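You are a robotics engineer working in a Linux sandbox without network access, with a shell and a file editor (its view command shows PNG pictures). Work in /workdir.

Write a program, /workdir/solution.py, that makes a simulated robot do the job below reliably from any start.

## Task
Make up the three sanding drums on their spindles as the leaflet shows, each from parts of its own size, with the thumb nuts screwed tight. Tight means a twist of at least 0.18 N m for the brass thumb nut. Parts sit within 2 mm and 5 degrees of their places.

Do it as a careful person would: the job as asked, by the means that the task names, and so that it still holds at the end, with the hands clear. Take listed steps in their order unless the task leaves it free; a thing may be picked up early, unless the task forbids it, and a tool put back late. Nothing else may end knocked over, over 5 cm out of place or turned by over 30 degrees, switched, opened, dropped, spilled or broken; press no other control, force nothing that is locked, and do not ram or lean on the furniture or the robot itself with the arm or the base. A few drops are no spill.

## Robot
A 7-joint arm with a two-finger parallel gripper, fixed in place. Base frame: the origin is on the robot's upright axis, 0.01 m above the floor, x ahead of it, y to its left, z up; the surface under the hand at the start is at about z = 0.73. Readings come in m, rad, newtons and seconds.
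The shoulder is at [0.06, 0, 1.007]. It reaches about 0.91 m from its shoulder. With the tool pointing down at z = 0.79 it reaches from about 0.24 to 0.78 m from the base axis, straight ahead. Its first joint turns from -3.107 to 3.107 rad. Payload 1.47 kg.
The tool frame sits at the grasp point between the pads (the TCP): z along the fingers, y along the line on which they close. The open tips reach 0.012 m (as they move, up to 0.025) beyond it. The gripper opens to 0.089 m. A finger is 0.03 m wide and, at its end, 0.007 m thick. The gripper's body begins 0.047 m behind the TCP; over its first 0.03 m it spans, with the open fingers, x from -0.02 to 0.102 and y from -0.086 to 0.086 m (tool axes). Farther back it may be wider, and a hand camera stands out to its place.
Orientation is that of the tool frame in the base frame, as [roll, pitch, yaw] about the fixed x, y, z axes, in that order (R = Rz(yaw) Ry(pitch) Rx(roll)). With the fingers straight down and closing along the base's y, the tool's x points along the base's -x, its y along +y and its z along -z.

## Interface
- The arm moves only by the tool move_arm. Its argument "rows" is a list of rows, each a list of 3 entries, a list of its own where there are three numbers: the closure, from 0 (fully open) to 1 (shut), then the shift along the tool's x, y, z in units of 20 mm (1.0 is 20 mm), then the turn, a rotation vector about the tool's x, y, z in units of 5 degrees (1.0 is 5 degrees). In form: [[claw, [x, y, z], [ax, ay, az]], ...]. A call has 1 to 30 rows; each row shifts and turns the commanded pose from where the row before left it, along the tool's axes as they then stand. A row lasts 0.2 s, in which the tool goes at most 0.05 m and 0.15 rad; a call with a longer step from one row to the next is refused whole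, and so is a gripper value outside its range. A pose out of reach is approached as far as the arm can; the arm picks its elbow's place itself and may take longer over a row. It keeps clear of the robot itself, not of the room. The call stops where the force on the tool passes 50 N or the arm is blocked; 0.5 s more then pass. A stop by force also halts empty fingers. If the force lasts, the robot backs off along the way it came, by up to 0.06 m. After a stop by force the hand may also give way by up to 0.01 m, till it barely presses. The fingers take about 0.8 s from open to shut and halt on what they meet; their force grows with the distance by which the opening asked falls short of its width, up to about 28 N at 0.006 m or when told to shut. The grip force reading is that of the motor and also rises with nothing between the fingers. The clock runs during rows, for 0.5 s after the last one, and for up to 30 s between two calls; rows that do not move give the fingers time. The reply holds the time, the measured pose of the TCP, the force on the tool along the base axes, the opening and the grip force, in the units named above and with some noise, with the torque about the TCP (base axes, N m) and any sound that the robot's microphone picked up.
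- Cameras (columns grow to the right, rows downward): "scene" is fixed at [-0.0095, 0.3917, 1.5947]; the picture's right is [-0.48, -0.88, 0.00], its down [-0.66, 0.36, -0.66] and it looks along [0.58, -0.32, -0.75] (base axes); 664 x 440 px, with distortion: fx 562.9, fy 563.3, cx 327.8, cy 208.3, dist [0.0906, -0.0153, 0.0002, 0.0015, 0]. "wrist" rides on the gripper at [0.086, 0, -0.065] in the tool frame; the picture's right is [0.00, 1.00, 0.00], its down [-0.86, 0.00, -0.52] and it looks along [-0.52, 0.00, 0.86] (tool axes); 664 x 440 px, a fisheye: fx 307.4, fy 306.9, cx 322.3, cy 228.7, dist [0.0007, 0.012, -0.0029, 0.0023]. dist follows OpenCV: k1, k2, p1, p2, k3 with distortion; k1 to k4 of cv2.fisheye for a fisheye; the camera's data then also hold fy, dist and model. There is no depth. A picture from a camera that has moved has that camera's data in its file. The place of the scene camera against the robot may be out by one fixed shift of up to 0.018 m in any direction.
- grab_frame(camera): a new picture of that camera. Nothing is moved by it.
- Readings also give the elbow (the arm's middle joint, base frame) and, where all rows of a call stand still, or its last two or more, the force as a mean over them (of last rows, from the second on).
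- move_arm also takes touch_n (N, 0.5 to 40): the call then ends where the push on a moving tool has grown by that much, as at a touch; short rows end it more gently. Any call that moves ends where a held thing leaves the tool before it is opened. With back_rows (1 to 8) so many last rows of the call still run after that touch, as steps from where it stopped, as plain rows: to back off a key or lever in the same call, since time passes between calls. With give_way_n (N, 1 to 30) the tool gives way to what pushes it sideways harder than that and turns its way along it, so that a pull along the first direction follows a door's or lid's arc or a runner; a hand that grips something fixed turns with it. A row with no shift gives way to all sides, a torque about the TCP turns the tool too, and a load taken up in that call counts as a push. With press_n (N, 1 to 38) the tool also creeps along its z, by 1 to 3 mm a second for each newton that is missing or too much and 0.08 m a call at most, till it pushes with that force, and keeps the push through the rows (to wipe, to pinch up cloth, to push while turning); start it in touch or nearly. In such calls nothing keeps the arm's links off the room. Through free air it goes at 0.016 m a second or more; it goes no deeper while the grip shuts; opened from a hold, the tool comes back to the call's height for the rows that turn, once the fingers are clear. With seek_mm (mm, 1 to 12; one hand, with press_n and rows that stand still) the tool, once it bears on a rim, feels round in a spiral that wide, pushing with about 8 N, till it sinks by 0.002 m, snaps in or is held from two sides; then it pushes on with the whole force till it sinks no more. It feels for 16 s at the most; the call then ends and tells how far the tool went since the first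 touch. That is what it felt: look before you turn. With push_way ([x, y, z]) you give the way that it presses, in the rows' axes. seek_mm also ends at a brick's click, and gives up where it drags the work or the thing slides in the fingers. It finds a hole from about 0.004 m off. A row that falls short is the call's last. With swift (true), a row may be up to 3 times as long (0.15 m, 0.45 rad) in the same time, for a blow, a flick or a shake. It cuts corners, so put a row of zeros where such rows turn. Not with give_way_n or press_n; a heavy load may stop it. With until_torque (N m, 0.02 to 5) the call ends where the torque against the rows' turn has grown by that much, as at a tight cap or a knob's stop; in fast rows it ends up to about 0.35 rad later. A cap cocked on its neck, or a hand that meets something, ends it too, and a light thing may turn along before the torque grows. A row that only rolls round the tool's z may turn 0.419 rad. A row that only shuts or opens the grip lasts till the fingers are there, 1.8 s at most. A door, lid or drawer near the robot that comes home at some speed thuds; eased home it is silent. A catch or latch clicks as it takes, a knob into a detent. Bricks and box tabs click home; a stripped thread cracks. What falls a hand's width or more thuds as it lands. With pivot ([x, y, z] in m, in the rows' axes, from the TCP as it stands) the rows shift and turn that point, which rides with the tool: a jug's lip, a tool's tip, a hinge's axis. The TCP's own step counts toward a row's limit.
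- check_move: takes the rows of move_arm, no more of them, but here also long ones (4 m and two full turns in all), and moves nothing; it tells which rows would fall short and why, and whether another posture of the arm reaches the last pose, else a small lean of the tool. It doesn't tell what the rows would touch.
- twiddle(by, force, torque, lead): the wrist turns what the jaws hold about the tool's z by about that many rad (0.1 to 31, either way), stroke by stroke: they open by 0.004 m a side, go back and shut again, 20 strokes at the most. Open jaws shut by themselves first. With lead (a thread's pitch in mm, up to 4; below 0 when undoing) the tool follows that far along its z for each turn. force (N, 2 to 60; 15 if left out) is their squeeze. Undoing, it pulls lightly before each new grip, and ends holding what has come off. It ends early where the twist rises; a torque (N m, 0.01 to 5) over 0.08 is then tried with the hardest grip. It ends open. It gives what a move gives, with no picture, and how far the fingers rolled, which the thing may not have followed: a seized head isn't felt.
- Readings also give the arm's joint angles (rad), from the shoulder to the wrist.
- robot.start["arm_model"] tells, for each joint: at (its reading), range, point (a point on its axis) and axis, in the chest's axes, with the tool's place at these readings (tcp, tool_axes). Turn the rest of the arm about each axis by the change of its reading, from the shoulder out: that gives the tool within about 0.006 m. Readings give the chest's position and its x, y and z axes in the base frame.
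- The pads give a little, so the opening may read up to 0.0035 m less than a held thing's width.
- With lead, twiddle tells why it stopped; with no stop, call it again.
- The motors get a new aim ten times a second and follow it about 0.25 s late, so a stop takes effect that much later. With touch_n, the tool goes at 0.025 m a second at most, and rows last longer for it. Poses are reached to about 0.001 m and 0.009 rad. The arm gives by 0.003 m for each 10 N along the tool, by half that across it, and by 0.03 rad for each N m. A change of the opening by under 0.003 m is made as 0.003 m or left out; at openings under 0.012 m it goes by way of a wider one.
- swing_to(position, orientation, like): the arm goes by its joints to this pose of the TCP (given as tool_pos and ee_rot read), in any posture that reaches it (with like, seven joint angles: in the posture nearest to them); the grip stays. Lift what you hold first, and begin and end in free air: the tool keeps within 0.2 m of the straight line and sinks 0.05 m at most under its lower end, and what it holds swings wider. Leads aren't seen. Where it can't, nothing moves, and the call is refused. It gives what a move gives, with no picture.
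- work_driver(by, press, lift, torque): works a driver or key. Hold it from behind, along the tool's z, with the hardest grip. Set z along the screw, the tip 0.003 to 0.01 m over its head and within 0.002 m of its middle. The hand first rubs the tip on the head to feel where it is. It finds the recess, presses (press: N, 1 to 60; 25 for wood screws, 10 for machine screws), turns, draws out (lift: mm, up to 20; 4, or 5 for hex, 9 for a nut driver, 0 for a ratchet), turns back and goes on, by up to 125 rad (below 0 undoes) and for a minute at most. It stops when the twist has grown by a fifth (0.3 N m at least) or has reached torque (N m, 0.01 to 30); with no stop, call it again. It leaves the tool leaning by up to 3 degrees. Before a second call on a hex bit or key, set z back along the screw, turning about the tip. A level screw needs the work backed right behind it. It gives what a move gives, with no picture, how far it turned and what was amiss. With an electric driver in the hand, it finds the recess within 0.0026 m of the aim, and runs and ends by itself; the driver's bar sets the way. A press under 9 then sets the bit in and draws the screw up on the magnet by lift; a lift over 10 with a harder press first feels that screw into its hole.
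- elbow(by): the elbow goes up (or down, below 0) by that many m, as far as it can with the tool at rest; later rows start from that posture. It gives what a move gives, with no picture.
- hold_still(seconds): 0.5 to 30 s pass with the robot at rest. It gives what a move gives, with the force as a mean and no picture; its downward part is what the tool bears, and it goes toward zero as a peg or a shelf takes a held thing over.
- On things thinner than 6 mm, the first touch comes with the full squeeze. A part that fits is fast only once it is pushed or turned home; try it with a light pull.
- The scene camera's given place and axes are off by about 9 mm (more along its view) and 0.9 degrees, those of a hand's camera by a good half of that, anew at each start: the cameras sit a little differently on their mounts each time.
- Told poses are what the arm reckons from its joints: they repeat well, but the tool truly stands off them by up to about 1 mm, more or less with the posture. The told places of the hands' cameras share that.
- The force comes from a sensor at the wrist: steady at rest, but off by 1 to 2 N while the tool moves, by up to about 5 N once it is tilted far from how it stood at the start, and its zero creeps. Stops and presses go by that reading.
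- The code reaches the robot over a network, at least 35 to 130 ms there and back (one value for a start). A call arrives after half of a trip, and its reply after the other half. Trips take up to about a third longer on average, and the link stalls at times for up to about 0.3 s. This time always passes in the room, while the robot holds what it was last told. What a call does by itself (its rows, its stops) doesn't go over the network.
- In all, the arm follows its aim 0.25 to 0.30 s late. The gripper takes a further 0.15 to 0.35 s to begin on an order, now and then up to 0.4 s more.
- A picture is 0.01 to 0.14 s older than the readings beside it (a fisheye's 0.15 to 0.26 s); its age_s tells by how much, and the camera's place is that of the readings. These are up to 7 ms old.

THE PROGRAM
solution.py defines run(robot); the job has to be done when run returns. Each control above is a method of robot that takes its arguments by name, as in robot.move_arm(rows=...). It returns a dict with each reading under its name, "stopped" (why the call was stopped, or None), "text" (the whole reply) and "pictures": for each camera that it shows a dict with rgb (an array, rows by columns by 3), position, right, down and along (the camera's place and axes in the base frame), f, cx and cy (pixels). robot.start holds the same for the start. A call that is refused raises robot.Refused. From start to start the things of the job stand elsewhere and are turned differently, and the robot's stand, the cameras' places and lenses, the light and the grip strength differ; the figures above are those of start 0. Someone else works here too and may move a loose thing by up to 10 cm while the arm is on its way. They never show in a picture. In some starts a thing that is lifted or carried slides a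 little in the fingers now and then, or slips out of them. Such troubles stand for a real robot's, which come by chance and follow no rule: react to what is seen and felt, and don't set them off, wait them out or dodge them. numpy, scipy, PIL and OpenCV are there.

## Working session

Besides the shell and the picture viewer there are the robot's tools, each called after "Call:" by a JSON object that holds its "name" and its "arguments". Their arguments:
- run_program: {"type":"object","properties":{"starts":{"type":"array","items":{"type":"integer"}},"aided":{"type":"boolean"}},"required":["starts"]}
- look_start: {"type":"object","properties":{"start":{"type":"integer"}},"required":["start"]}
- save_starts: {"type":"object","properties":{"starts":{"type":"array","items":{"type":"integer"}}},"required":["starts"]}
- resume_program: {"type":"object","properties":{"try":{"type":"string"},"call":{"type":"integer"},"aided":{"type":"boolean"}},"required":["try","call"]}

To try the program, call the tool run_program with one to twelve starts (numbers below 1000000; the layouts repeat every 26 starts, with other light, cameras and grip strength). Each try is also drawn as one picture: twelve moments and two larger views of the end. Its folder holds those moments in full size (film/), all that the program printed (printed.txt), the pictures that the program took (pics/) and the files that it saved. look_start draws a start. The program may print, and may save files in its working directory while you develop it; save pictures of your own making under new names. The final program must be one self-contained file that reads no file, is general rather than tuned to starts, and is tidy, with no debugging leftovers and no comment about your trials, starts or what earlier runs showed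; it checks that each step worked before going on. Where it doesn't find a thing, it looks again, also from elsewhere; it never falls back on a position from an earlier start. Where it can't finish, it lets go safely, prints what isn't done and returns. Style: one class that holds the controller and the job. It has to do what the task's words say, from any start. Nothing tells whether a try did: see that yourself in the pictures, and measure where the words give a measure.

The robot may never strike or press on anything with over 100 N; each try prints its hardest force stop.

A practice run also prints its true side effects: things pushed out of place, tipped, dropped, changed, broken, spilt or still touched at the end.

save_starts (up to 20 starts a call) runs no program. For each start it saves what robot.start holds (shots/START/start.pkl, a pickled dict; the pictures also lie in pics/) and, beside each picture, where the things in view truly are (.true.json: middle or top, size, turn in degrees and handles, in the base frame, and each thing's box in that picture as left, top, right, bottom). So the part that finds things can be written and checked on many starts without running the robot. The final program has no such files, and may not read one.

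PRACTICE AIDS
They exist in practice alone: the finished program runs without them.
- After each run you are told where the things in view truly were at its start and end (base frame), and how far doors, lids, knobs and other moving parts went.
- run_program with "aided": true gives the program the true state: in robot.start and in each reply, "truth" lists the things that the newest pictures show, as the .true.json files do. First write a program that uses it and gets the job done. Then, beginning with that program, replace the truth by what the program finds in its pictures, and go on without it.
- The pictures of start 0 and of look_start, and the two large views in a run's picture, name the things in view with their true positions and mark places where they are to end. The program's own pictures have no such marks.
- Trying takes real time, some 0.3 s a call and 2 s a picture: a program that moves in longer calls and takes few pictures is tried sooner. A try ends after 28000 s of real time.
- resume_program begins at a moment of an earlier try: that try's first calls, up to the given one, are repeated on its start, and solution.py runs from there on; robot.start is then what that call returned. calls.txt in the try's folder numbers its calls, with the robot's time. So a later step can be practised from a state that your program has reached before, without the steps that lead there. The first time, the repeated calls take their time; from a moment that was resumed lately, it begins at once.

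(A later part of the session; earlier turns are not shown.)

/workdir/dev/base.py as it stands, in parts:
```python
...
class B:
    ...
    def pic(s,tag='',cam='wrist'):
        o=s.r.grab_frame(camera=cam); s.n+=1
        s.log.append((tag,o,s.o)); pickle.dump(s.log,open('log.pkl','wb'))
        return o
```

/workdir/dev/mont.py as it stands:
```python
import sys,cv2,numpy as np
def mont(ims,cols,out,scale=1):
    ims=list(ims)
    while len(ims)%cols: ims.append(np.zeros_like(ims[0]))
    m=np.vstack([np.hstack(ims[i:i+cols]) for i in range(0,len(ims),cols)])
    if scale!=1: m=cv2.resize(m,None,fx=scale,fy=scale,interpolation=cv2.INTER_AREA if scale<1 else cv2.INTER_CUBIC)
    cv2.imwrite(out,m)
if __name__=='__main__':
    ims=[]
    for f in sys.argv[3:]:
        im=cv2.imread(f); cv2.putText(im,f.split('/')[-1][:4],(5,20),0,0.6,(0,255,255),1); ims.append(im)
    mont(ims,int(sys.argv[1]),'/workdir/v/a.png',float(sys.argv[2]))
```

```bash
cd /workdir; sed -n 4,35p runs/005_start0/printed.txt; python3 - <<'EOF'
import pickle,cv2,numpy as np,sys
sys.path.insert(0,'dev')
from mont import mont
from scipy.spatial.transform import Rotation as Rot
L=pickle.load(open('runs/005_start0/log.pkl','rb'))
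ims=[]
for tag,o,r in L:
    if tag!='s': continue
    c=o['pictures']['scene']; im=cv2.resize(c['rgb'][:,:,::-1],None,fx=1.5,fy=1.5); im=np.clip(im*1.6,0,255).astype(np.uint8)
    R=Rot.from_euler('xyz',r['ee_rot']).as_matrix(); p=np.array(r['tool_pos'])
    C=np.array([c['right'],c['down'],c['along']])
    def pr(P):
        q=(p+np.array(P,float)@R.T-c['position'])@C.T
        return (cv2.projectPoints(q,np.zeros(3),np.zeros(3),np.array([[c['f'],0,c['cx']],[0,c['fy'],c['cy']],[0,0,1]]),c['dist'])[0][:,0]*1.5).astype(int)
    for z in (0,-.05,-.1,-.15,-.2):
        for u in pr([(x,0,z) for x in (-.1,-.05,0,.05,.1,.15)]): cv2.circle(im,tuple(u),2,(0,0,255),-1)
        for u in pr([(0,x,z) for x in (-.1,-.05,.05,.1)]): cv2.circle(im,tuple(u),2,(0,255,0),-1)
    ims.append(im)
mont(ims,2,'v/a.png')
EOF
```

```text
[-0.318, 0.421, 0.365, 1.801, -0.183, 0.949, 2.47]
[0. 0. 0.] [ 0.9  1.2 -1.1] [ 0.9  1.2 -1.1] [-2.5074 -2.5729 -3.4073] [-0.316, 0.424, 0.363, 1.801, -0.185, 0.948, 2.471]
[0.3 0.  0. ] [ 0.8  1.2 -1.1] [ 0.5  1.2 -1.1] [-2.5074 -2.5729 -3.4073] [-0.316, 0.424, 0.363, 1.801, -0.185, 0.948, 2.471]
[0.6 0.  0. ] [ 0.8  1.1 -1.1] [ 0.2  1.1 -1.1] [-2.5074 -2.5729 -3.4073] [-0.316, 0.424, 0.363, 1.801, -0.185, 0.948, 2.471]
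[0.9 0.  0. ] [ 0.8  1.2 -1.1] [-0.1  1.2 -1.1] [-2.5074 -2.5729 -3.4073] [-0.316, 0.424, 0.363, 1.801, -0.185, 0.948, 2.471]
[1.2 0.  0. ] [ 1.8  1.4 -1.3] [ 0.6  1.4 -1.3] [-1.8095 -1.8568 -3.4073] [-0.314, 0.429, 0.363, 1.794, -0.185, 0.951, 2.473]
[0.9 0.  0. ] [ 1.   1.  -1.1] [ 0.1  1.  -1.1] [-2.5074 -2.5729 -3.4073] [-0.314, 0.426, 0.363, 1.798, -0.185, 0.949, 2.471]
[0.6 0.  0. ] [ 1.   1.  -1.1] [ 0.4  1.  -1.1] [-2.5074 -2.5729 -3.4073] [-0.314, 0.426, 0.363, 1.798, -0.185, 0.949, 2.471]
[0.3 0.  0. ] [ 1.   1.  -1.1] [ 0.7  1.  -1.1] [-2.5074 -2.5729 -3.4073] [-0.314, 0.426, 0.363, 1.798, -0.185, 0.949, 2.471]
[-0.  0.  0.] [ 0.2  1.8 -1.2] [ 0.2  1.8 -1.2] [-2.5074 -2.5729 -3.4073] [-0.314, 0.422, 0.363, 1.803, -0.183, 0.948, 2.471]
[-0.   0.3  0. ] [ 0.3  1.8 -1.2] [ 0.3  1.5 -1.2] [-2.5074 -2.5729 -3.4073] [-0.314, 0.422, 0.363, 1.803, -0.183, 0.948, 2.471]
[-0.   0.6  0. ] [ 0.3  1.8 -1.2] [ 0.3  1.2 -1.2] [-2.5074 -2.5729 -3.4073] [-0.314, 0.422, 0.363, 1.803, -0.183, 0.948, 2.471]
[-0.   0.9  0. ] [ 0.3  1.8 -1.2] [ 0.3  0.9 -1.2] [-2.5074 -2.5729 -3.4073] [-0.314, 0.422, 0.363, 1.803, -0.183, 0.948, 2.471]
[-0.   1.2  0. ] [ 0.8  2.7 -1. ] [ 0.8  1.5 -1. ] [-2.5074 -2.5729 -3.4073] [-0.312, 0.424, 0.363, 1.799, -0.185, 0.949, 2.475]
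[-0.   0.9  0. ] [ 0.7  2.6 -1.1] [ 0.7  1.7 -1.1] [-1.8095 -1.8568 -3.4073] [-0.312, 0.424, 0.363, 1.799, -0.183, 0.948, 2.473]
[-0.   0.6  0. ] [ 0.2  1.4 -1.1] [ 0.2  0.8 -1.1] [-1.8095 -1.8568 -3.4073] [-0.314, 0.422, 0.363, 1.803, -0.183, 0.948, 2.471]
[-0.   0.3  0. ] [ 0.3  1.5 -1.1] [ 0.3  1.2 -1.1] [-2.5074 -2.5729 -3.4073] [-0.314, 0.422, 0.363, 1.803, -0.183, 0.948, 2.471]
[-0. -0.  0.] [ 0.2  1.5 -1.1] [ 0.2  1.5 -1.1] [-2.5074 -2.5729 -3.4073] [-0.314, 0.422, 0.363, 1.803, -0.183, 0.948, 2.471]
[-0. -0.  0.] [ 0.3  1.5 -1.1] [ 0.3  1.5 -1.1] [-2.5074 -2.5729 -3.4073] [-0.314, 0.422, 0.363, 1.803, -0.183, 0.948, 2.471]
[-0. -0. -1.] [ 0.3  1.4 -2. ] [ 0.3  1.4 -1. ] [-2.5074 -2.5729 -3.4073] [-0.314, 0.424, 0.363, 1.803, -0.183, 0.946, 2.473]
[-0. -0. -2.] [ 0.3  1.6 -3.3] [ 0.3  1.6 -1.3] [-2.5074 -2.5729 -3.4073] [-0.314, 0.426, 0.361, 1.805, -0.185, 0.942, 2.473]
[-0. -0. -3.] [ 0.   1.6 -4.3] [ 0.   1.6 -1.3] [-1.8095 -1.8568 -3.4073] [-0.312, 0.428, 0.361, 1.806, -0.185, 0.941, 2.473]
[-0. -0. -6.] [-0.1  1.5 -6.7] [-0.1  1.5 -0.7] [-3.2418 -0.4609 -3.4048] [-0.312, 0.431, 0.36, 1.808, -0.187, 0.935, 2.473]
[-0. -0. -9.] [ -0.4   1.5 -10.2] [-0.4  1.5 -1.2] [-3.2418 -0.4609 -3.4048] [-0.311, 0.435, 0.358, 1.812, -0.188, 0.927, 2.475]
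[-0. -0. -6.] [ 0.1  1.5 -7.5] [ 0.1  1.5 -1.5] [-2.5074 -2.5729 -3.4073] [-0.311, 0.431, 0.358, 1.81, -0.187, 0.932, 2.473]
[-0. -0. -3.] [ 0.4  1.5 -4. ] [ 0.4  1.5 -1. ] [-2.5074 -2.5729 -3.4073] [-0.311, 0.426, 0.36, 1.806, -0.183, 0.939, 2.471]
[-0. -0.  0.] [ 0.2  1.5 -0.8] [ 0.2  1.5 -0.8] [-2.5074 -2.5729 -3.4073] [-0.311, 0.422, 0.36, 1.803, -0.182, 0.948, 2.471]
[ 3. -0.  0.] [ 3.1  0.9 -1.5] [ 0.1  0.9 -1.5] [-3.2418 -0.4609 -3.4048] [-0.309, 0.433, 0.356, 1.787, -0.183, 0.953, 2.47]
[ 0. -0.  0.] [ 0.4  1.2 -1.1] [ 0.4  1.2 -1.1] [-2.5074 -2.5729 -3.4073] [-0.311, 0.422, 0.358, 1.803, -0.182, 0.946, 2.47]
[0. 3. 0.] [ 1.   4.6 -0.8] [ 1.   1.6 -0.8] [-2.5074 -2.5729 -3.4073] [-0.305, 0.424, 0.358, 1.799, -0.182, 0.948, 2.477]
[0. 0. 0.] [ 0.6  1.3 -1.1] [ 0.6  1.3 -1.1] [-1.8095 -1.8568 -3.4073] [-0.309, 0.424, 0.356, 1.799, -0.18, 0.948, 2.47]
go [0.56 0.   0.9 ] err [-1.  -0.6  0.5] [0.0034 0.0011 0.0006] F [0.4, 0.0, 0.1] None []
```

View /workdir/v/a.png

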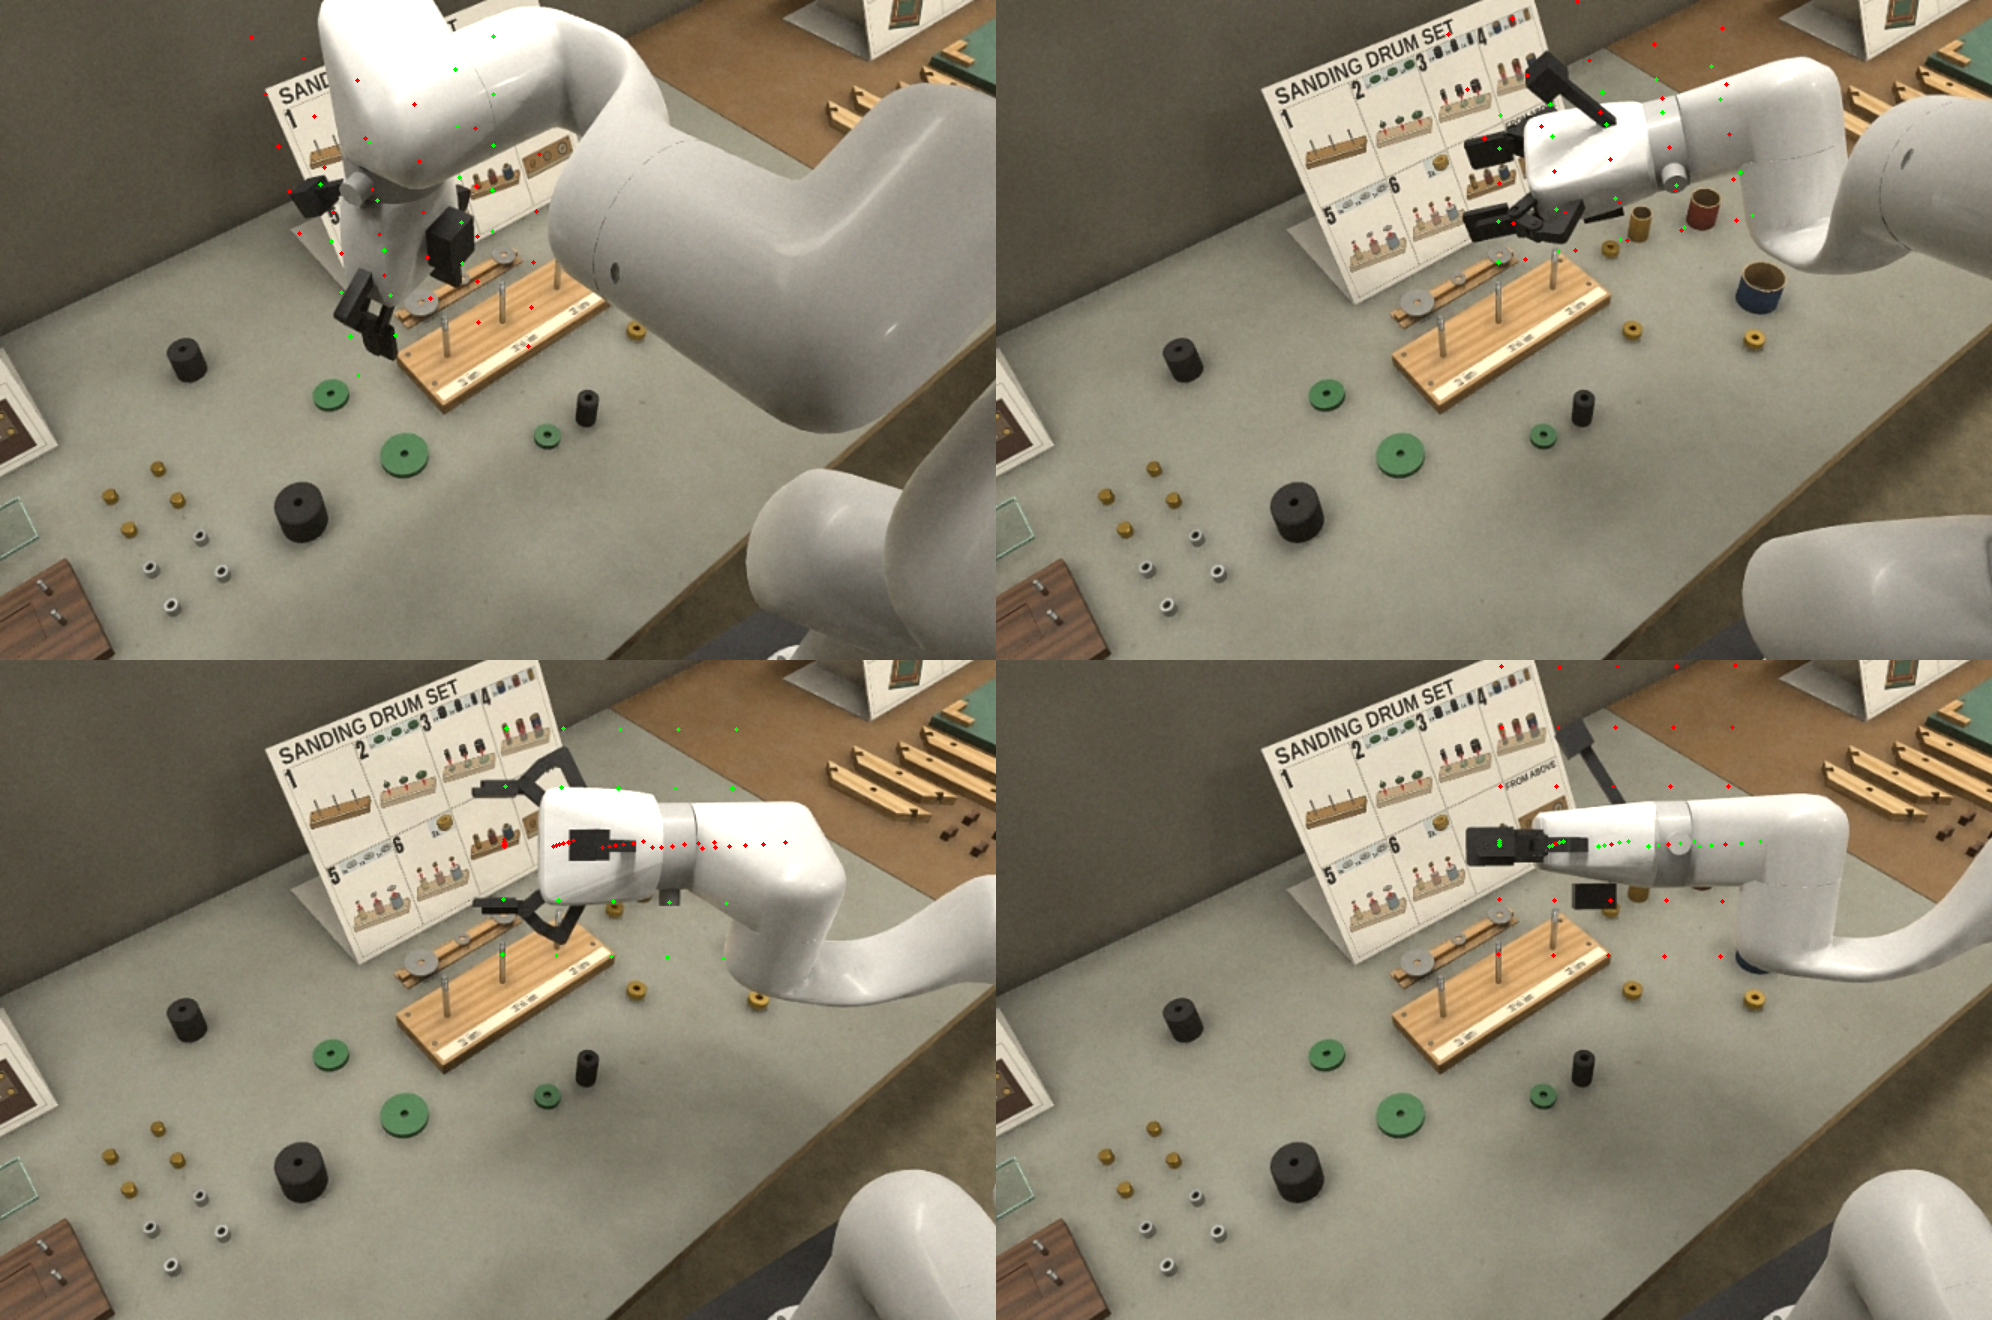

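```bash
cd /workdir; cat > dev/vis0.py <<'EOF'
import numpy as np, cv2, pickle
from scipy.spatial.transform import Rotation as Rot
from scipy.optimize import least_squares
np.set_printoptions(precision=4,suppress=True,linewidth=200)
class View:
    def __init__(s,pic,mount):
        s.rgb=np.asarray(pic['rgb']); s.mount=mount
        s.told_p=np.array(pic['position'],float)
        s.told_C=Rot.from_matrix(np.array([pic['right'],pic['down'],pic['along']],float).T).as_matrix()
        s.f=np.array([pic['f'],pic['fy']]); s.c=np.array([pic['cx'],pic['cy']]); s.k=np.array(pic['dist'])
        s.set(mount)
    def set(s,m):
        s.p=s.told_p+s.told_C@m[:3]; s.C=s.told_C@Rot.from_rotvec(m[3:6]).as_matrix()
    def project(s,P):
        q=(np.asarray(P)-s.p)@s.C; r=np.hypot(q[...,0],q[...,1])+1e-12
        t=np.arctan2(r,q[...,2]); t2=t*t; k=s.k
        d=t*(1+t2*(k[0]+t2*(k[1]+t2*(k[2]+t2*k[3]))))
        return q[...,:2]*(d/r)[...,None]*s.f+s.c
    def lens_rays(s,uv):
        n=(np.asarray(uv,float)-s.c)/s.f; d=np.linalg.norm(n,axis=-1)+1e-12; t=d.copy(); k=s.k
        for _ in range(8):
            t2=t*t; t=d/(1+t2*(k[0]+t2*(k[1]+t2*(k[2]+t2*k[3]))))
        return np.concatenate([n*(np.sin(t)/d)[...,None],np.cos(t)[...,None]],-1)
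    def rays(s,uv): return s.lens_rays(uv)@s.C.T
    def on_plane(s,uv,z):
        r=s.rays(uv); return s.p+r*((z-s.p[2])/r[...,2])[...,None]
    def ortho(s,c,z,half,res,img=None):
        g=np.arange(-half,half,res); X,Y=np.meshgrid(c[0]+g,c[1]+g,indexing='ij')
        uv=s.project(np.stack([X,Y,np.full_like(X,z)],-1)).astype(np.float32)
        return cv2.remap(s.rgb if img is None else img,uv[...,0],uv[...,1],cv2.INTER_CUBIC)
def validmask():
    m=np.zeros((440,664),np.uint8); cv2.circle(m,(322,229),325,1,-1); m[:3]=0; m[-12:]=0
    m[285:,60:232]=0; m[285:,420:590]=0
    return m
def tracks(views,c,z,half=0.22,res=0.0007):
    G=[];M=[]
    for v in views:
        g=np.log(v.ortho(c,z,half,res).astype(np.float32).mean(2)+10)
        G.append(cv2.GaussianBlur(g,(0,0),0.8)-cv2.GaussianBlur(g,(0,0),6))
        M.append(cv2.erode(v.ortho(c,z,half,res,validmask()),np.ones((25,25)),borderValue=0))
    T=[];w=9;S=22
    for i in range(0,len(views),2):
        pts=cv2.goodFeaturesToTrack(G[i],50,0.03,10,mask=M[i],blockSize=9)
        for x,y in pts[:,0].astype(int):
            t=G[i][y-w:y+w+1,x-w:x+w+1]; tr={i:(x,y)}
            if min(x,y)<w+S or max(x,y)>=len(G[i])-w-S: continue
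            for j in range(len(views)):
                if j==i or not M[j][y,x]: continue
                r=cv2.matchTemplate(G[j][y-w-S:y+w+S+1,x-w-S:x+w+S+1],t,cv2.TM_CCOEFF_NORMED)
                _,m,_,(a,b)=cv2.minMaxLoc(r)
                if m<0.9 or not(0<a<2*S and 0<b<2*S): continue
                gr=np.array([r[b,a+1]-r[b,a-1],r[b+1,a]-r[b-1,a]])/2
                xy=(r[b+1,a+1]+r[b-1,a-1]-r[b+1,a-1]-r[b-1,a+1])/4
                H=np.array([[r[b,a+1]+r[b,a-1]-2*m,xy],[xy,r[b+1,a]+r[b-1,a]-2*m]])
                d=-np.linalg.solve(H,gr)
                if np.abs(d).max()<1: tr[j]=(x+a-S+d[0],y+b-S+d[1])
            if len(tr)>=3:
                T.append({j:views[j].project(np.array([c[0]-half+res*p[1],c[1]-half+res*p[0],z])) for j,p in tr.items()})
    return T
def ba(views,T,m0,extra=False):
    ti=np.array([k for k,t in enumerate(T) for j in t]); vi=np.array([j for t in T for j in t]); uv=np.array([t[j] for t in T for j in t])
    L=views[0].lens_rays(uv); w=np.ones(len(ti))
    def tri(m):
        for v in views: v.set(m)
        P=np.array([v.p for v in views])
        if extra: P=P+m[6:].reshape(-1,3)
        P=P[vi]; D=np.einsum('nij,nj->ni',np.array([v.C for v in views])[vi],L)
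        A=(np.eye(3)-D[:,:,None]*D[:,None,:]); Aw=A*w[:,None,None]
        N=np.zeros((len(T),3,3)); b=np.zeros((len(T),3)); np.add.at(N,ti,Aw); np.add.at(b,ti,np.einsum('nij,nj->ni',Aw,P))
        X=np.linalg.solve(N,b[...,None])[...,0]; d=X[ti]-P
        return X,np.einsum('nij,nj->ni',A,d)/np.linalg.norm(d,axis=1)[:,None]*307
    m=np.r_[m0,np.zeros(3*len(views))] if extra else m0
    sig=np.r_[[0.005]*3,[0.01]*3,np.full(len(m)-6,0.0003)]
    for sc in (4,2,1,0.5,0.3,0.3):
        r=least_squares(lambda m:np.r_[(tri(m)[1]*np.sqrt(w)[:,None]).ravel()/0.3,m/sig],m,x_scale=sig); m=r.x
        X,e=tri(m); e=np.linalg.norm(e,axis=1); w=1/(1+(e/sc)**2)**2
    print('n',len(T),len(e),'med',np.median(e),m[:6]*1000,'sd',np.sqrt(np.diag(np.linalg.inv(r.jac.T@r.jac)))[:6]*1000)
    if extra: print((m[6:].reshape(-1,3)*1000).round(2).T)
    return m[:6],X
EOF
python3 - <<'EOF'
import sys; sys.path.insert(0,'dev')
from vis0 import *
from mont import mont
L=pickle.load(open('runs/005_start0/log.pkl','rb'))
for tag,o,r in L[:8]:
    c=o['pictures']['wrist']; print(c['position'],c['along'],c['right'],r['tool_pos'])
V=[View(o['pictures']['wrist'],np.zeros(6)) for t,o,r in L if t=='roll']
T=tracks(V,(0.56,0),0.745)
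m,X=ba(V,T,np.zeros(6))
T=tracks(V,(0.56,0),0.745)
m,X=ba(V,T,m); m,X=ba(V,T,m,True)
print(np.sort(X[:,2]).round(4)[::3])
np.save('dev/m0.npy',m)
mont([np.clip(v.ortho((0.62,0),0.7485,0.16,0.0005)[::-1,::-1,::-1]*1.4,0,255).astype(np.uint8) for v in V[::2]],3,'v/a.png')
EOF
```

```text
[ 0.5603 -0.0603  0.9351] [ 0.3618  0.3658 -0.8574] [-0.7145  0.6996 -0.003 ] [0.6211, 0.0018, 0.8697]
[ 0.5602 -0.0604  0.9351] [ 0.3618  0.3659 -0.8574] [-0.7144  0.6997 -0.0029] [0.621, 0.0018, 0.8697]
[ 0.5602 -0.0604  0.9351] [ 0.3618  0.3659 -0.8574] [-0.7144  0.6997 -0.0028] [0.621, 0.0017, 0.8697]
[ 0.5602 -0.0604  0.9351] [ 0.3618  0.3659 -0.8574] [-0.7144  0.6997 -0.0028] [0.621, 0.0018, 0.8697]
[ 0.5611 -0.06    0.9353] [ 0.3609  0.3658 -0.8579] [-0.7149  0.6992 -0.0025] [0.622, 0.002, 0.8695]
[ 0.5607 -0.0603  0.9355] [ 0.3615  0.3657 -0.8577] [-0.7145  0.6996 -0.0029] [0.6212, 0.0016, 0.8697]
[ 0.5608 -0.0603  0.9354] [ 0.3615  0.3657 -0.8577] [-0.7145  0.6996 -0.0029] [0.6212, 0.0016, 0.8697]
[ 0.5608 -0.0603  0.9354] [ 0.3615  0.3657 -0.8577] [-0.7145  0.6996 -0.0029] [0.6212, 0.0016, 0.8697]
n 216 1655 med 0.5463622651754318 [ -3.7788  -9.2958 -18.5175  -4.2108  12.6956 -19.384 ] sd [0.9146 3.0771 3.6475 0.5733 4.5141 7.4694]
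n 222 1659 med 0.5324091008974426 [ -3.7546  -8.2193 -19.8814  -3.6934  12.4827 -18.1685] sd [0.924  2.9858 3.583  0.5943 4.5606 7.5099]
n 222 1659 med 0.12756466191417434 [-0.6806  4.0031  1.711  -6.5886 -0.1726 -0.0449] sd [0.8111 4.4894 4.7725 0.3845 5.0448 8.2762]
[[-0.28  0.27 -0.81  0.33  0.67  0.22 -0.1  -0.1  -0.59  0.36 -0.06  0.1 ]
 [ 0.35  0.02  0.14 -0.09  0.14 -0.01 -0.48  0.24  0.05 -0.06 -0.52  0.21]
 [-0.23  0.31 -0.61  0.2   0.23  0.12  0.48 -0.18  0.1  -0.3   0.4  -0.54]]
[0.7512 0.7529 0.7538 0.7541 0.7542 0.7544 0.7547 0.7548 0.7553 0.756  0.7562 0.757  0.7588 0.7594 0.7612 0.7615 0.7627 0.7633 0.7634 0.7637 0.7642 0.7643 0.7645 0.7648 0.7649 0.765  0.7652 0.7655
 0.7657 0.7671 0.771  0.7714 0.7715 0.7715 0.7716 0.7716 0.7716 0.7717 0.7717 0.7717 0.7717 0.7717 0.7717 0.7717 0.7717 0.7717 0.7717 0.7717 0.7717 0.7717 0.7717 0.7717 0.7717 0.7717 0.7717 0.7717
 0.7717 0.7718 0.7718 0.7718 0.7718 0.7718 0.7718 0.7718 0.7718 0.7719 0.772  0.7722 0.7725 0.7727 0.7913 0.7924 0.7927 0.7928]
```

View /workdir/v/a.png

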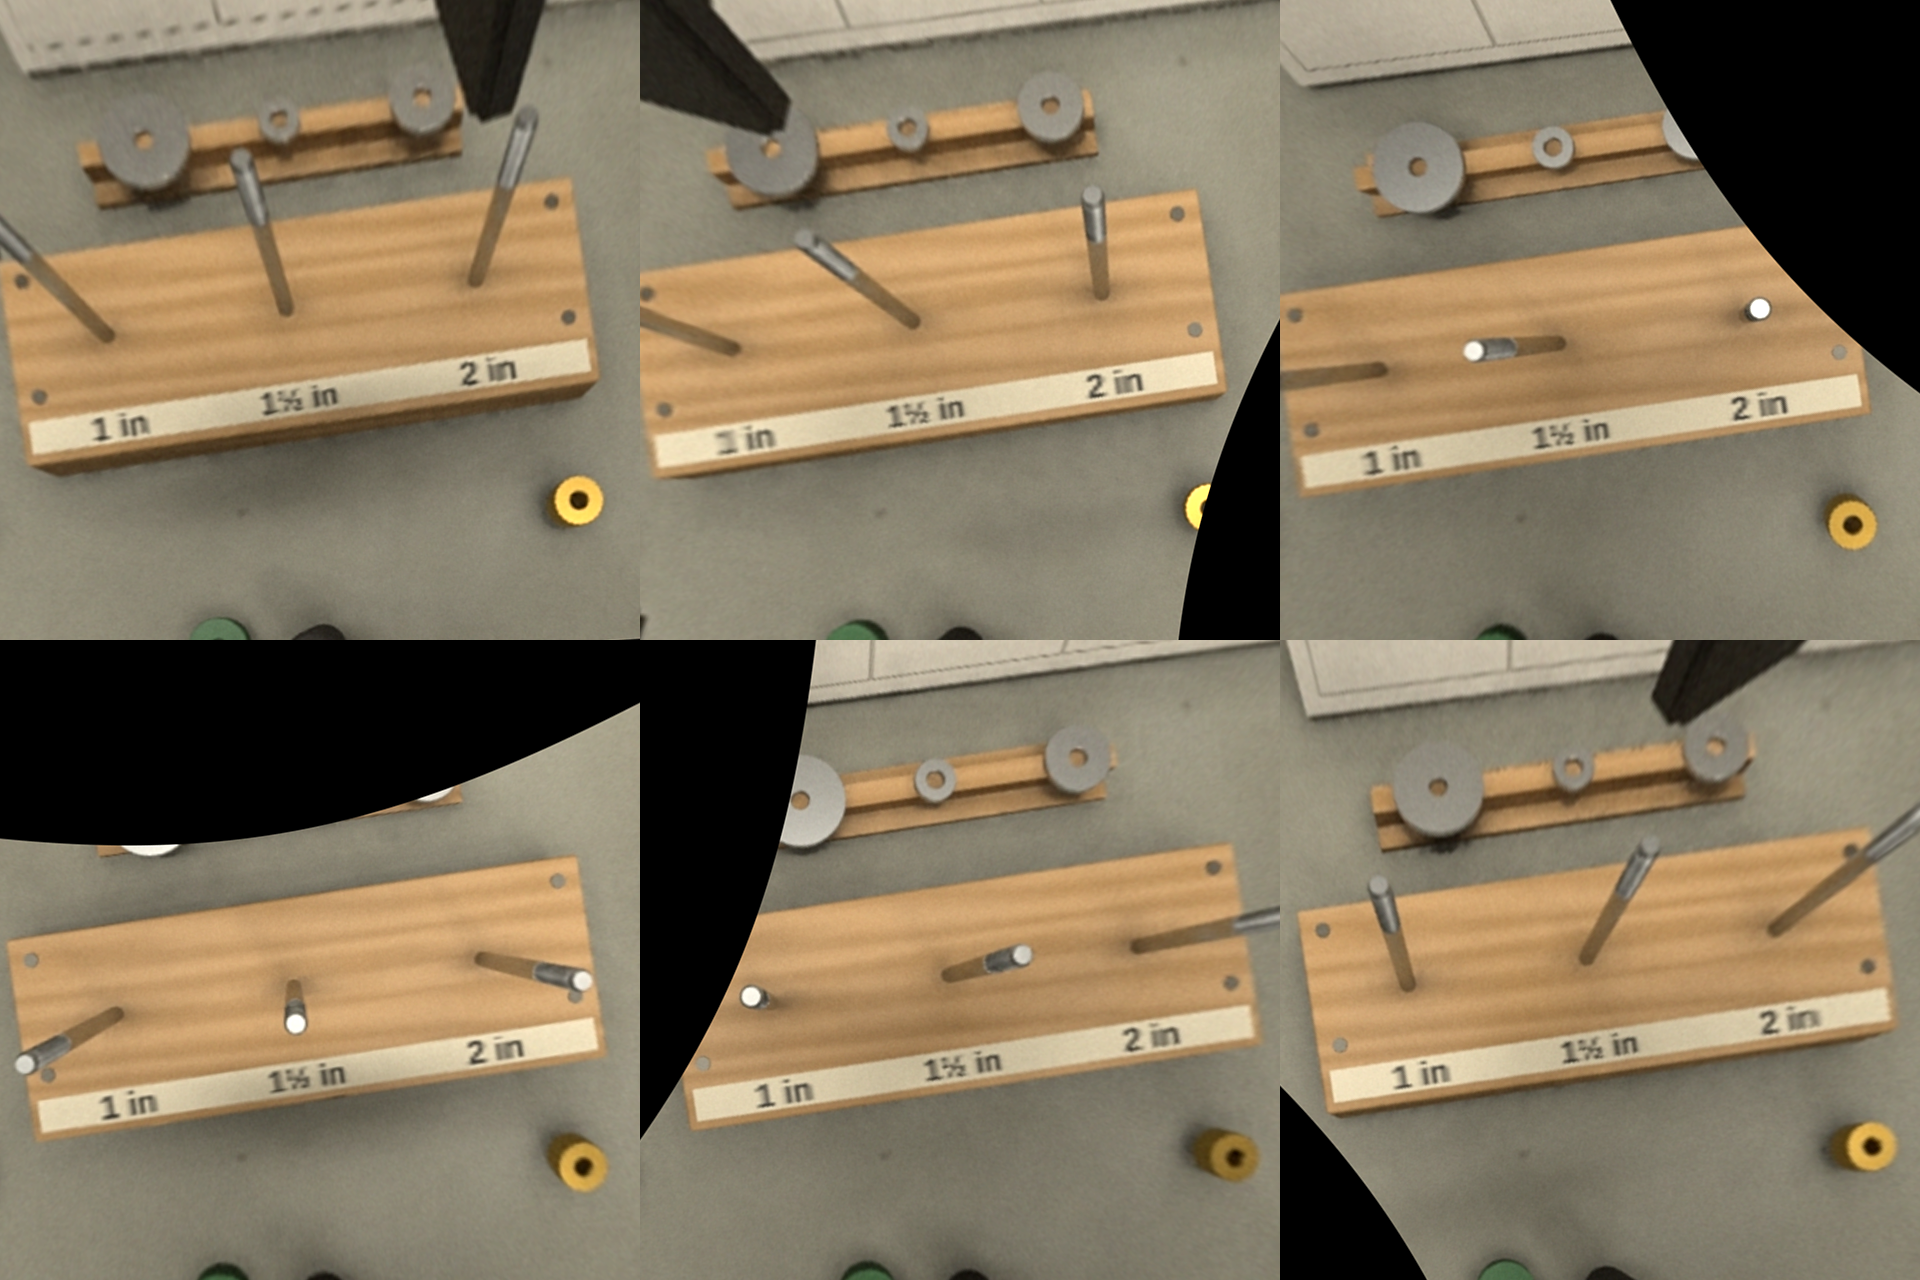

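```bash
cd /workdir; python3 - <<'EOF'
import sys; sys.path.insert(0,'dev')
from vis0 import *
np.set_printoptions(precision=2)
L=[x for x in pickle.load(open('runs/005_start0/log.pkl','rb')) if x[0]=='step']
V=[View(o['pictures']['wrist'],np.zeros(6)) for t,o,r in L]
g=[cv2.cvtColor(v.rgb,cv2.COLOR_RGB2GRAY) for v in V]
pts=cv2.goodFeaturesToTrack(g[0],150,0.02,6,mask=validmask())
X=V[0].on_plane(pts[:,0],0.746); v0=View(L[0][1]['pictures']['wrist'],np.zeros(6))
for i in range(1,len(V)):
    gi=np.clip(g[i]*(g[0].mean()/g[i].mean()),0,255).astype(np.uint8)
    q,st,_=cv2.calcOpticalFlowPyrLK(g[0],gi,pts,None,winSize=(15,15))
    def f(d):
        v0.p=V[0].p+d; v0.C=V[i].C
        return (v0.project(X)-q[:,0]).ravel()
    r=least_squares(f,np.zeros(3),loss='cauchy',f_scale=0.1,x_scale=1e-3)
    print(i,r.x*1000,'cam-vis',(V[i].p-V[0].p-r.x)*1000,'tool-vis',(np.array(L[i][2]['tool_pos'])-L[0][2]['tool_pos']-r.x)*1000,np.median(abs(r.fun)).round(2))
EOF
```

```text
1 [-0.21 -0.17 -0.13] cam-vis [0.11 0.07 0.13] tool-vis [0.11 0.17 0.13] 0.06
2 [-0.19 -0.19 -0.13] cam-vis [0.09 0.09 0.13] tool-vis [0.09 0.09 0.13] 0.06
3 [-0.2  -0.19 -0.13] cam-vis [0.1  0.09 0.13] tool-vis [0.1  0.19 0.13] 0.06
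4 [1.6  0.06 0.49] cam-vis [-0.8   0.24 -0.29] tool-vis [-0.7   0.14 -0.69] 0.16
5 [ 0.43 -0.09  0.12] cam-vis [-0.03  0.09  0.28] tool-vis [-0.33 -0.11 -0.12] 0.07
6 [ 0.43 -0.06  0.12] cam-vis [0.07 0.06 0.18] tool-vis [-0.33 -0.14 -0.12] 0.08
7 [ 0.44 -0.12  0.11] cam-vis [0.06 0.12 0.19] tool-vis [-0.34 -0.08 -0.11] 0.07
8 [-0.56  0.41  0.05] cam-vis [-0.14 -0.01  0.15] tool-vis [-0.14  0.19 -0.15] 0.08
9 [-0.5   0.35  0.03] cam-vis [-0.1  -0.05  0.07] tool-vis [-0.1   0.25 -0.13] 0.08
10 [-0.51  0.35  0.03] cam-vis [-0.09 -0.05  0.07] tool-vis [-0.09  0.25 -0.13] 0.07
11 [-0.51  0.38  0.03] cam-vis [-0.09  0.02  0.07] tool-vis [-0.09  0.22 -0.13] 0.08
12 [-0.    1.38  0.17] cam-vis [-0.1  -0.08  0.33] tool-vis [-0.1   0.12 -0.07] 0.1
13 [-0.04  1.27  0.02] cam-vis [-0.06 -0.07  0.38] tool-vis [-0.16  0.13 -0.02] 0.1
14 [-0.56  0.32  0.02] cam-vis [0.06 0.08 0.28] tool-vis [-0.14 -0.12 -0.02] 0.07
15 [-0.5   0.46  0.08] cam-vis [0.1  0.04 0.32] tool-vis [-0.1  -0.16 -0.08] 0.07
16 [-0.52  0.44  0.07] cam-vis [ 0.12 -0.04  0.33] tool-vis [-0.18 -0.14 -0.07] 0.06
17 [-0.51  0.47  0.09] cam-vis [0.11 0.03 0.31] tool-vis [-0.09 -0.17 -0.09] 0.07
18 [-0.51  0.43 -1.05] cam-vis [-0.09 -0.13 -0.05] tool-vis [-0.09 -0.23  0.15] 0.1
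19 [-0.51  0.45 -2.  ] cam-vis [-0.09 -0.15  0.1 ] tool-vis [-0.09 -0.05 -0.2 ] 0.12
20 [-0.48  0.37 -2.95] cam-vis [ 0.08  0.13 -0.15] tool-vis [-0.42  0.03 -0.25] 0.13
21 [-0.95  0.37 -5.56] cam-vis [ 0.25 -0.17  0.46] tool-vis [-0.05 -0.07 -0.04] 0.18
22 [-1.25  0.29 -9.1 ] cam-vis [0.25 0.31 0.3 ] tool-vis [-0.05  0.01 -0.  ] 0.29
23 [-0.8   0.38 -6.26] cam-vis [ 0.4  -0.08  0.46] tool-vis [-0.   -0.08 -0.14] 0.21
24 [-0.26  0.37 -2.62] cam-vis [-0.14 -0.07 -0.18] tool-vis [-0.24 -0.07 -0.28] 0.13
25 [-0.36  0.33  0.37] cam-vis [-0.24  0.17 -0.17] tool-vis [-0.34 -0.03 -0.07] 0.09
26 [ 2.32 -0.27 -0.62] cam-vis [0.38 0.17 0.72] tool-vis [-0.12 -0.03  0.22] 0.1
27 [-0.01  0.01 -0.13] cam-vis [-0.49 -0.11  0.33] tool-vis [-0.49 -0.01  0.13] 0.05
28 [-0.83  2.99  0.12] cam-vis [0.83 0.11 0.08] tool-vis [0.93 0.41 0.18] 0.17
29 [-0.09 -0.2   0.03] cam-vis [-0.11  0.2   0.17] tool-vis [-0.21  0.3  -0.03] 0.07
```

```bash
cd /workdir; mkdir -p src; cat > src/a_geom.py <<'EOF'
"""Makes up three sanding drums: flanges, rubber drums, sleeves, washers, thumb nuts."""
from types import SimpleNamespace as Record

import cv2
import numpy as np
from scipy import ndimage
from scipy.optimize import least_squares
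from scipy.spatial.transform import Rotation

UP = np.array([0.0, 0.0, 1.0])
SHOULDER = np.array([0.06, 0.0, 1.007])
FULL_OPENING = 0.0889
STILL = [[0, 0, 0], [0, 0, 0]]


def turn(vector):
    return Rotation.from_rotvec(vector).as_matrix()


def wrap(angle):
    return (angle + np.pi) % (2 * np.pi) - np.pi


def unit(v):
    return v / (np.linalg.norm(v, axis=-1, keepdims=True) + 1e-12)


def bearing(p):
    return np.arctan2(p[1] - SHOULDER[1], p[0] - SHOULDER[0])


def radius(p):
    return np.hypot(p[1] - SHOULDER[1], p[0] - SHOULDER[0])


def polar(angle, r, z):
    return np.array([SHOULDER[0] + r * np.cos(angle), SHOULDER[1] + r * np.sin(angle), z])


def attitude(side, tilt=0.0):
    """Tool axes with the camera on the azimuth `side` and the fingers tilted that way."""
    return turn([0, 0, side]) @ turn([0, -tilt, 0]) @ np.diag([1.0, -1.0, -1.0])


def tip_reach(opening):
    """How far the finger tips, which swing on links, reach beyond the TCP."""
    return np.sqrt(0.055 ** 2 - (0.0355 - (FULL_OPENING - opening) / 2) ** 2) - 0.0296


def aim_view(view, mount):
    """Set a picture's camera pose from the told one and the camera's error on its mount."""
    view.p = view.told_p + view.told_axes @ mount[:3]
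    view.axes = view.told_axes @ turn(mount[3:])


def project(view, points):
    q = (points - view.p) @ view.axes
    r = np.hypot(q[..., 0], q[..., 1]) + 1e-12
    t = np.arctan2(r, q[..., 2])
    k, t2 = view.dist, t * t
    bent = t * (1 + t2 * (k[0] + t2 * (k[1] + t2 * (k[2] + t2 * k[3]))))
    return q[..., :2] * (bent / r)[..., None] * view.focal + view.centre


def sample(image, uv, smooth=cv2.INTER_LINEAR):
    """The image's values at pixel positions of any array shape; zero outside it."""
    flat = uv.reshape(-1, 2).astype(np.float32)
    padded = np.zeros((-(-len(flat) // 512) * 512 + 512, 2), np.float32)
    padded[:len(flat)] = flat
    out = cv2.remap(image, padded.reshape(-1, 512, 2), None, smooth)
    return out.reshape((-1,) + image.shape[2:])[:len(flat)].reshape(uv.shape[:-1] + image.shape[2:])
EOF
cat > dev/collect.py <<'EOF'

class Job:
    def __init__(s,robot):
        s.robot=robot; s.claw=0.; s.read(robot.start); s.log=[]
    def read(s,o):
        s.o=o; s.p=np.array(o['tool_pos']); s.R=Rotation.from_euler('xyz',o['ee_rot']).as_matrix(); return o
    def swing(s,p,side,tilt):
        R=attitude(side,tilt)
        s.read(s.robot.swing_to(position=list(map(float,p)),orientation=Rotation.from_matrix(R).as_euler('xyz').tolist(),like=[float(bearing(p)),0.2,0,1.6,0,1.3+tilt,float(-wrap(side-bearing(p)))]))
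        s.read(s.robot.hold_still(seconds=0.7))
        print('swing',((s.p-p)*1000).round(1),s.o['joint angles'],s.o['t'])
    def travel(s,p,side,tilt=0.):
        y=s.R[:,1]; s0=np.arctan2(y[0],-y[1]); t0=np.arcsin(s.R[2,0])
        a=np.array([bearing(s.p),radius(s.p),s.p[2],wrap(s0-bearing(s.p)),t0]); b=np.array([bearing(p),radius(p),p[2],wrap(side-bearing(p)),tilt])
        d=b-a
        n=int(np.ceil(max(np.linalg.norm([d[0]*max(a[1],b[1]),d[1],d[2]])/0.04,np.hypot(d[0]+d[3],d[4])/0.12,1)))
        rows=[];P,R=s.p,s.R
        for i in range(1,n+1):
            q=a+d*i/n; P1=polar(*q[:3]); R1=attitude(q[0]+q[3],q[4])
            rows.append([s.claw,(R.T@(P1-P)/0.02).tolist(),(np.degrees(Rotation.from_matrix(R.T@R1).as_rotvec())/5).tolist()]); P,R=P1,R1
        for i in range(0,n,30): s.read(s.robot.move_arm(rows=rows[i:i+30]))
        s.read(s.robot.hold_still(seconds=0.7))
        print('travel',((s.p-p)*1000).round(1),s.o['joint angles'],s.o['t'])
    def pic(s,tag):
        o=s.robot.grab_frame(camera='wrist'); s.log.append((tag,o,s.o))
def run(robot):
    import pickle
    j=Job(robot)
    j.swing(polar(-0.2,0.5,1.12),-0.2,0.4); j.pic('first')
    T={t['name']:t for t in robot.start['truth']+j.log[0][1]['truth']}
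    w=np.array(T['small washer']['centre']); b=bearing(w); c=polar(b,radius(w)-0.095,0.74)
    for d,r in [(-0.75,0.42),(-0.66,0.66),(-0.33,0.66),(0,0.66),(0.33,0.66),(0.66,0.66),(0.75,0.42),(0.25,0.42),(-0.25,0.42)]:
        j.travel(polar(b+d,r,1.04),b+d,0.35); j.pic('survey')
    j.read(robot.elbow(by=0.2)); print(j.o['text'])
    for a in (-2.6,-1.6,-0.8,0,0.8,1.6,2.6):
        j.travel(c+0.15*UP,b+a); j.pic('roll')
    pickle.dump(j.log,open('log.pkl','wb'))
EOF
cat src/a_geom.py dev/collect.py > solution.py
```

```text
(no output)
```

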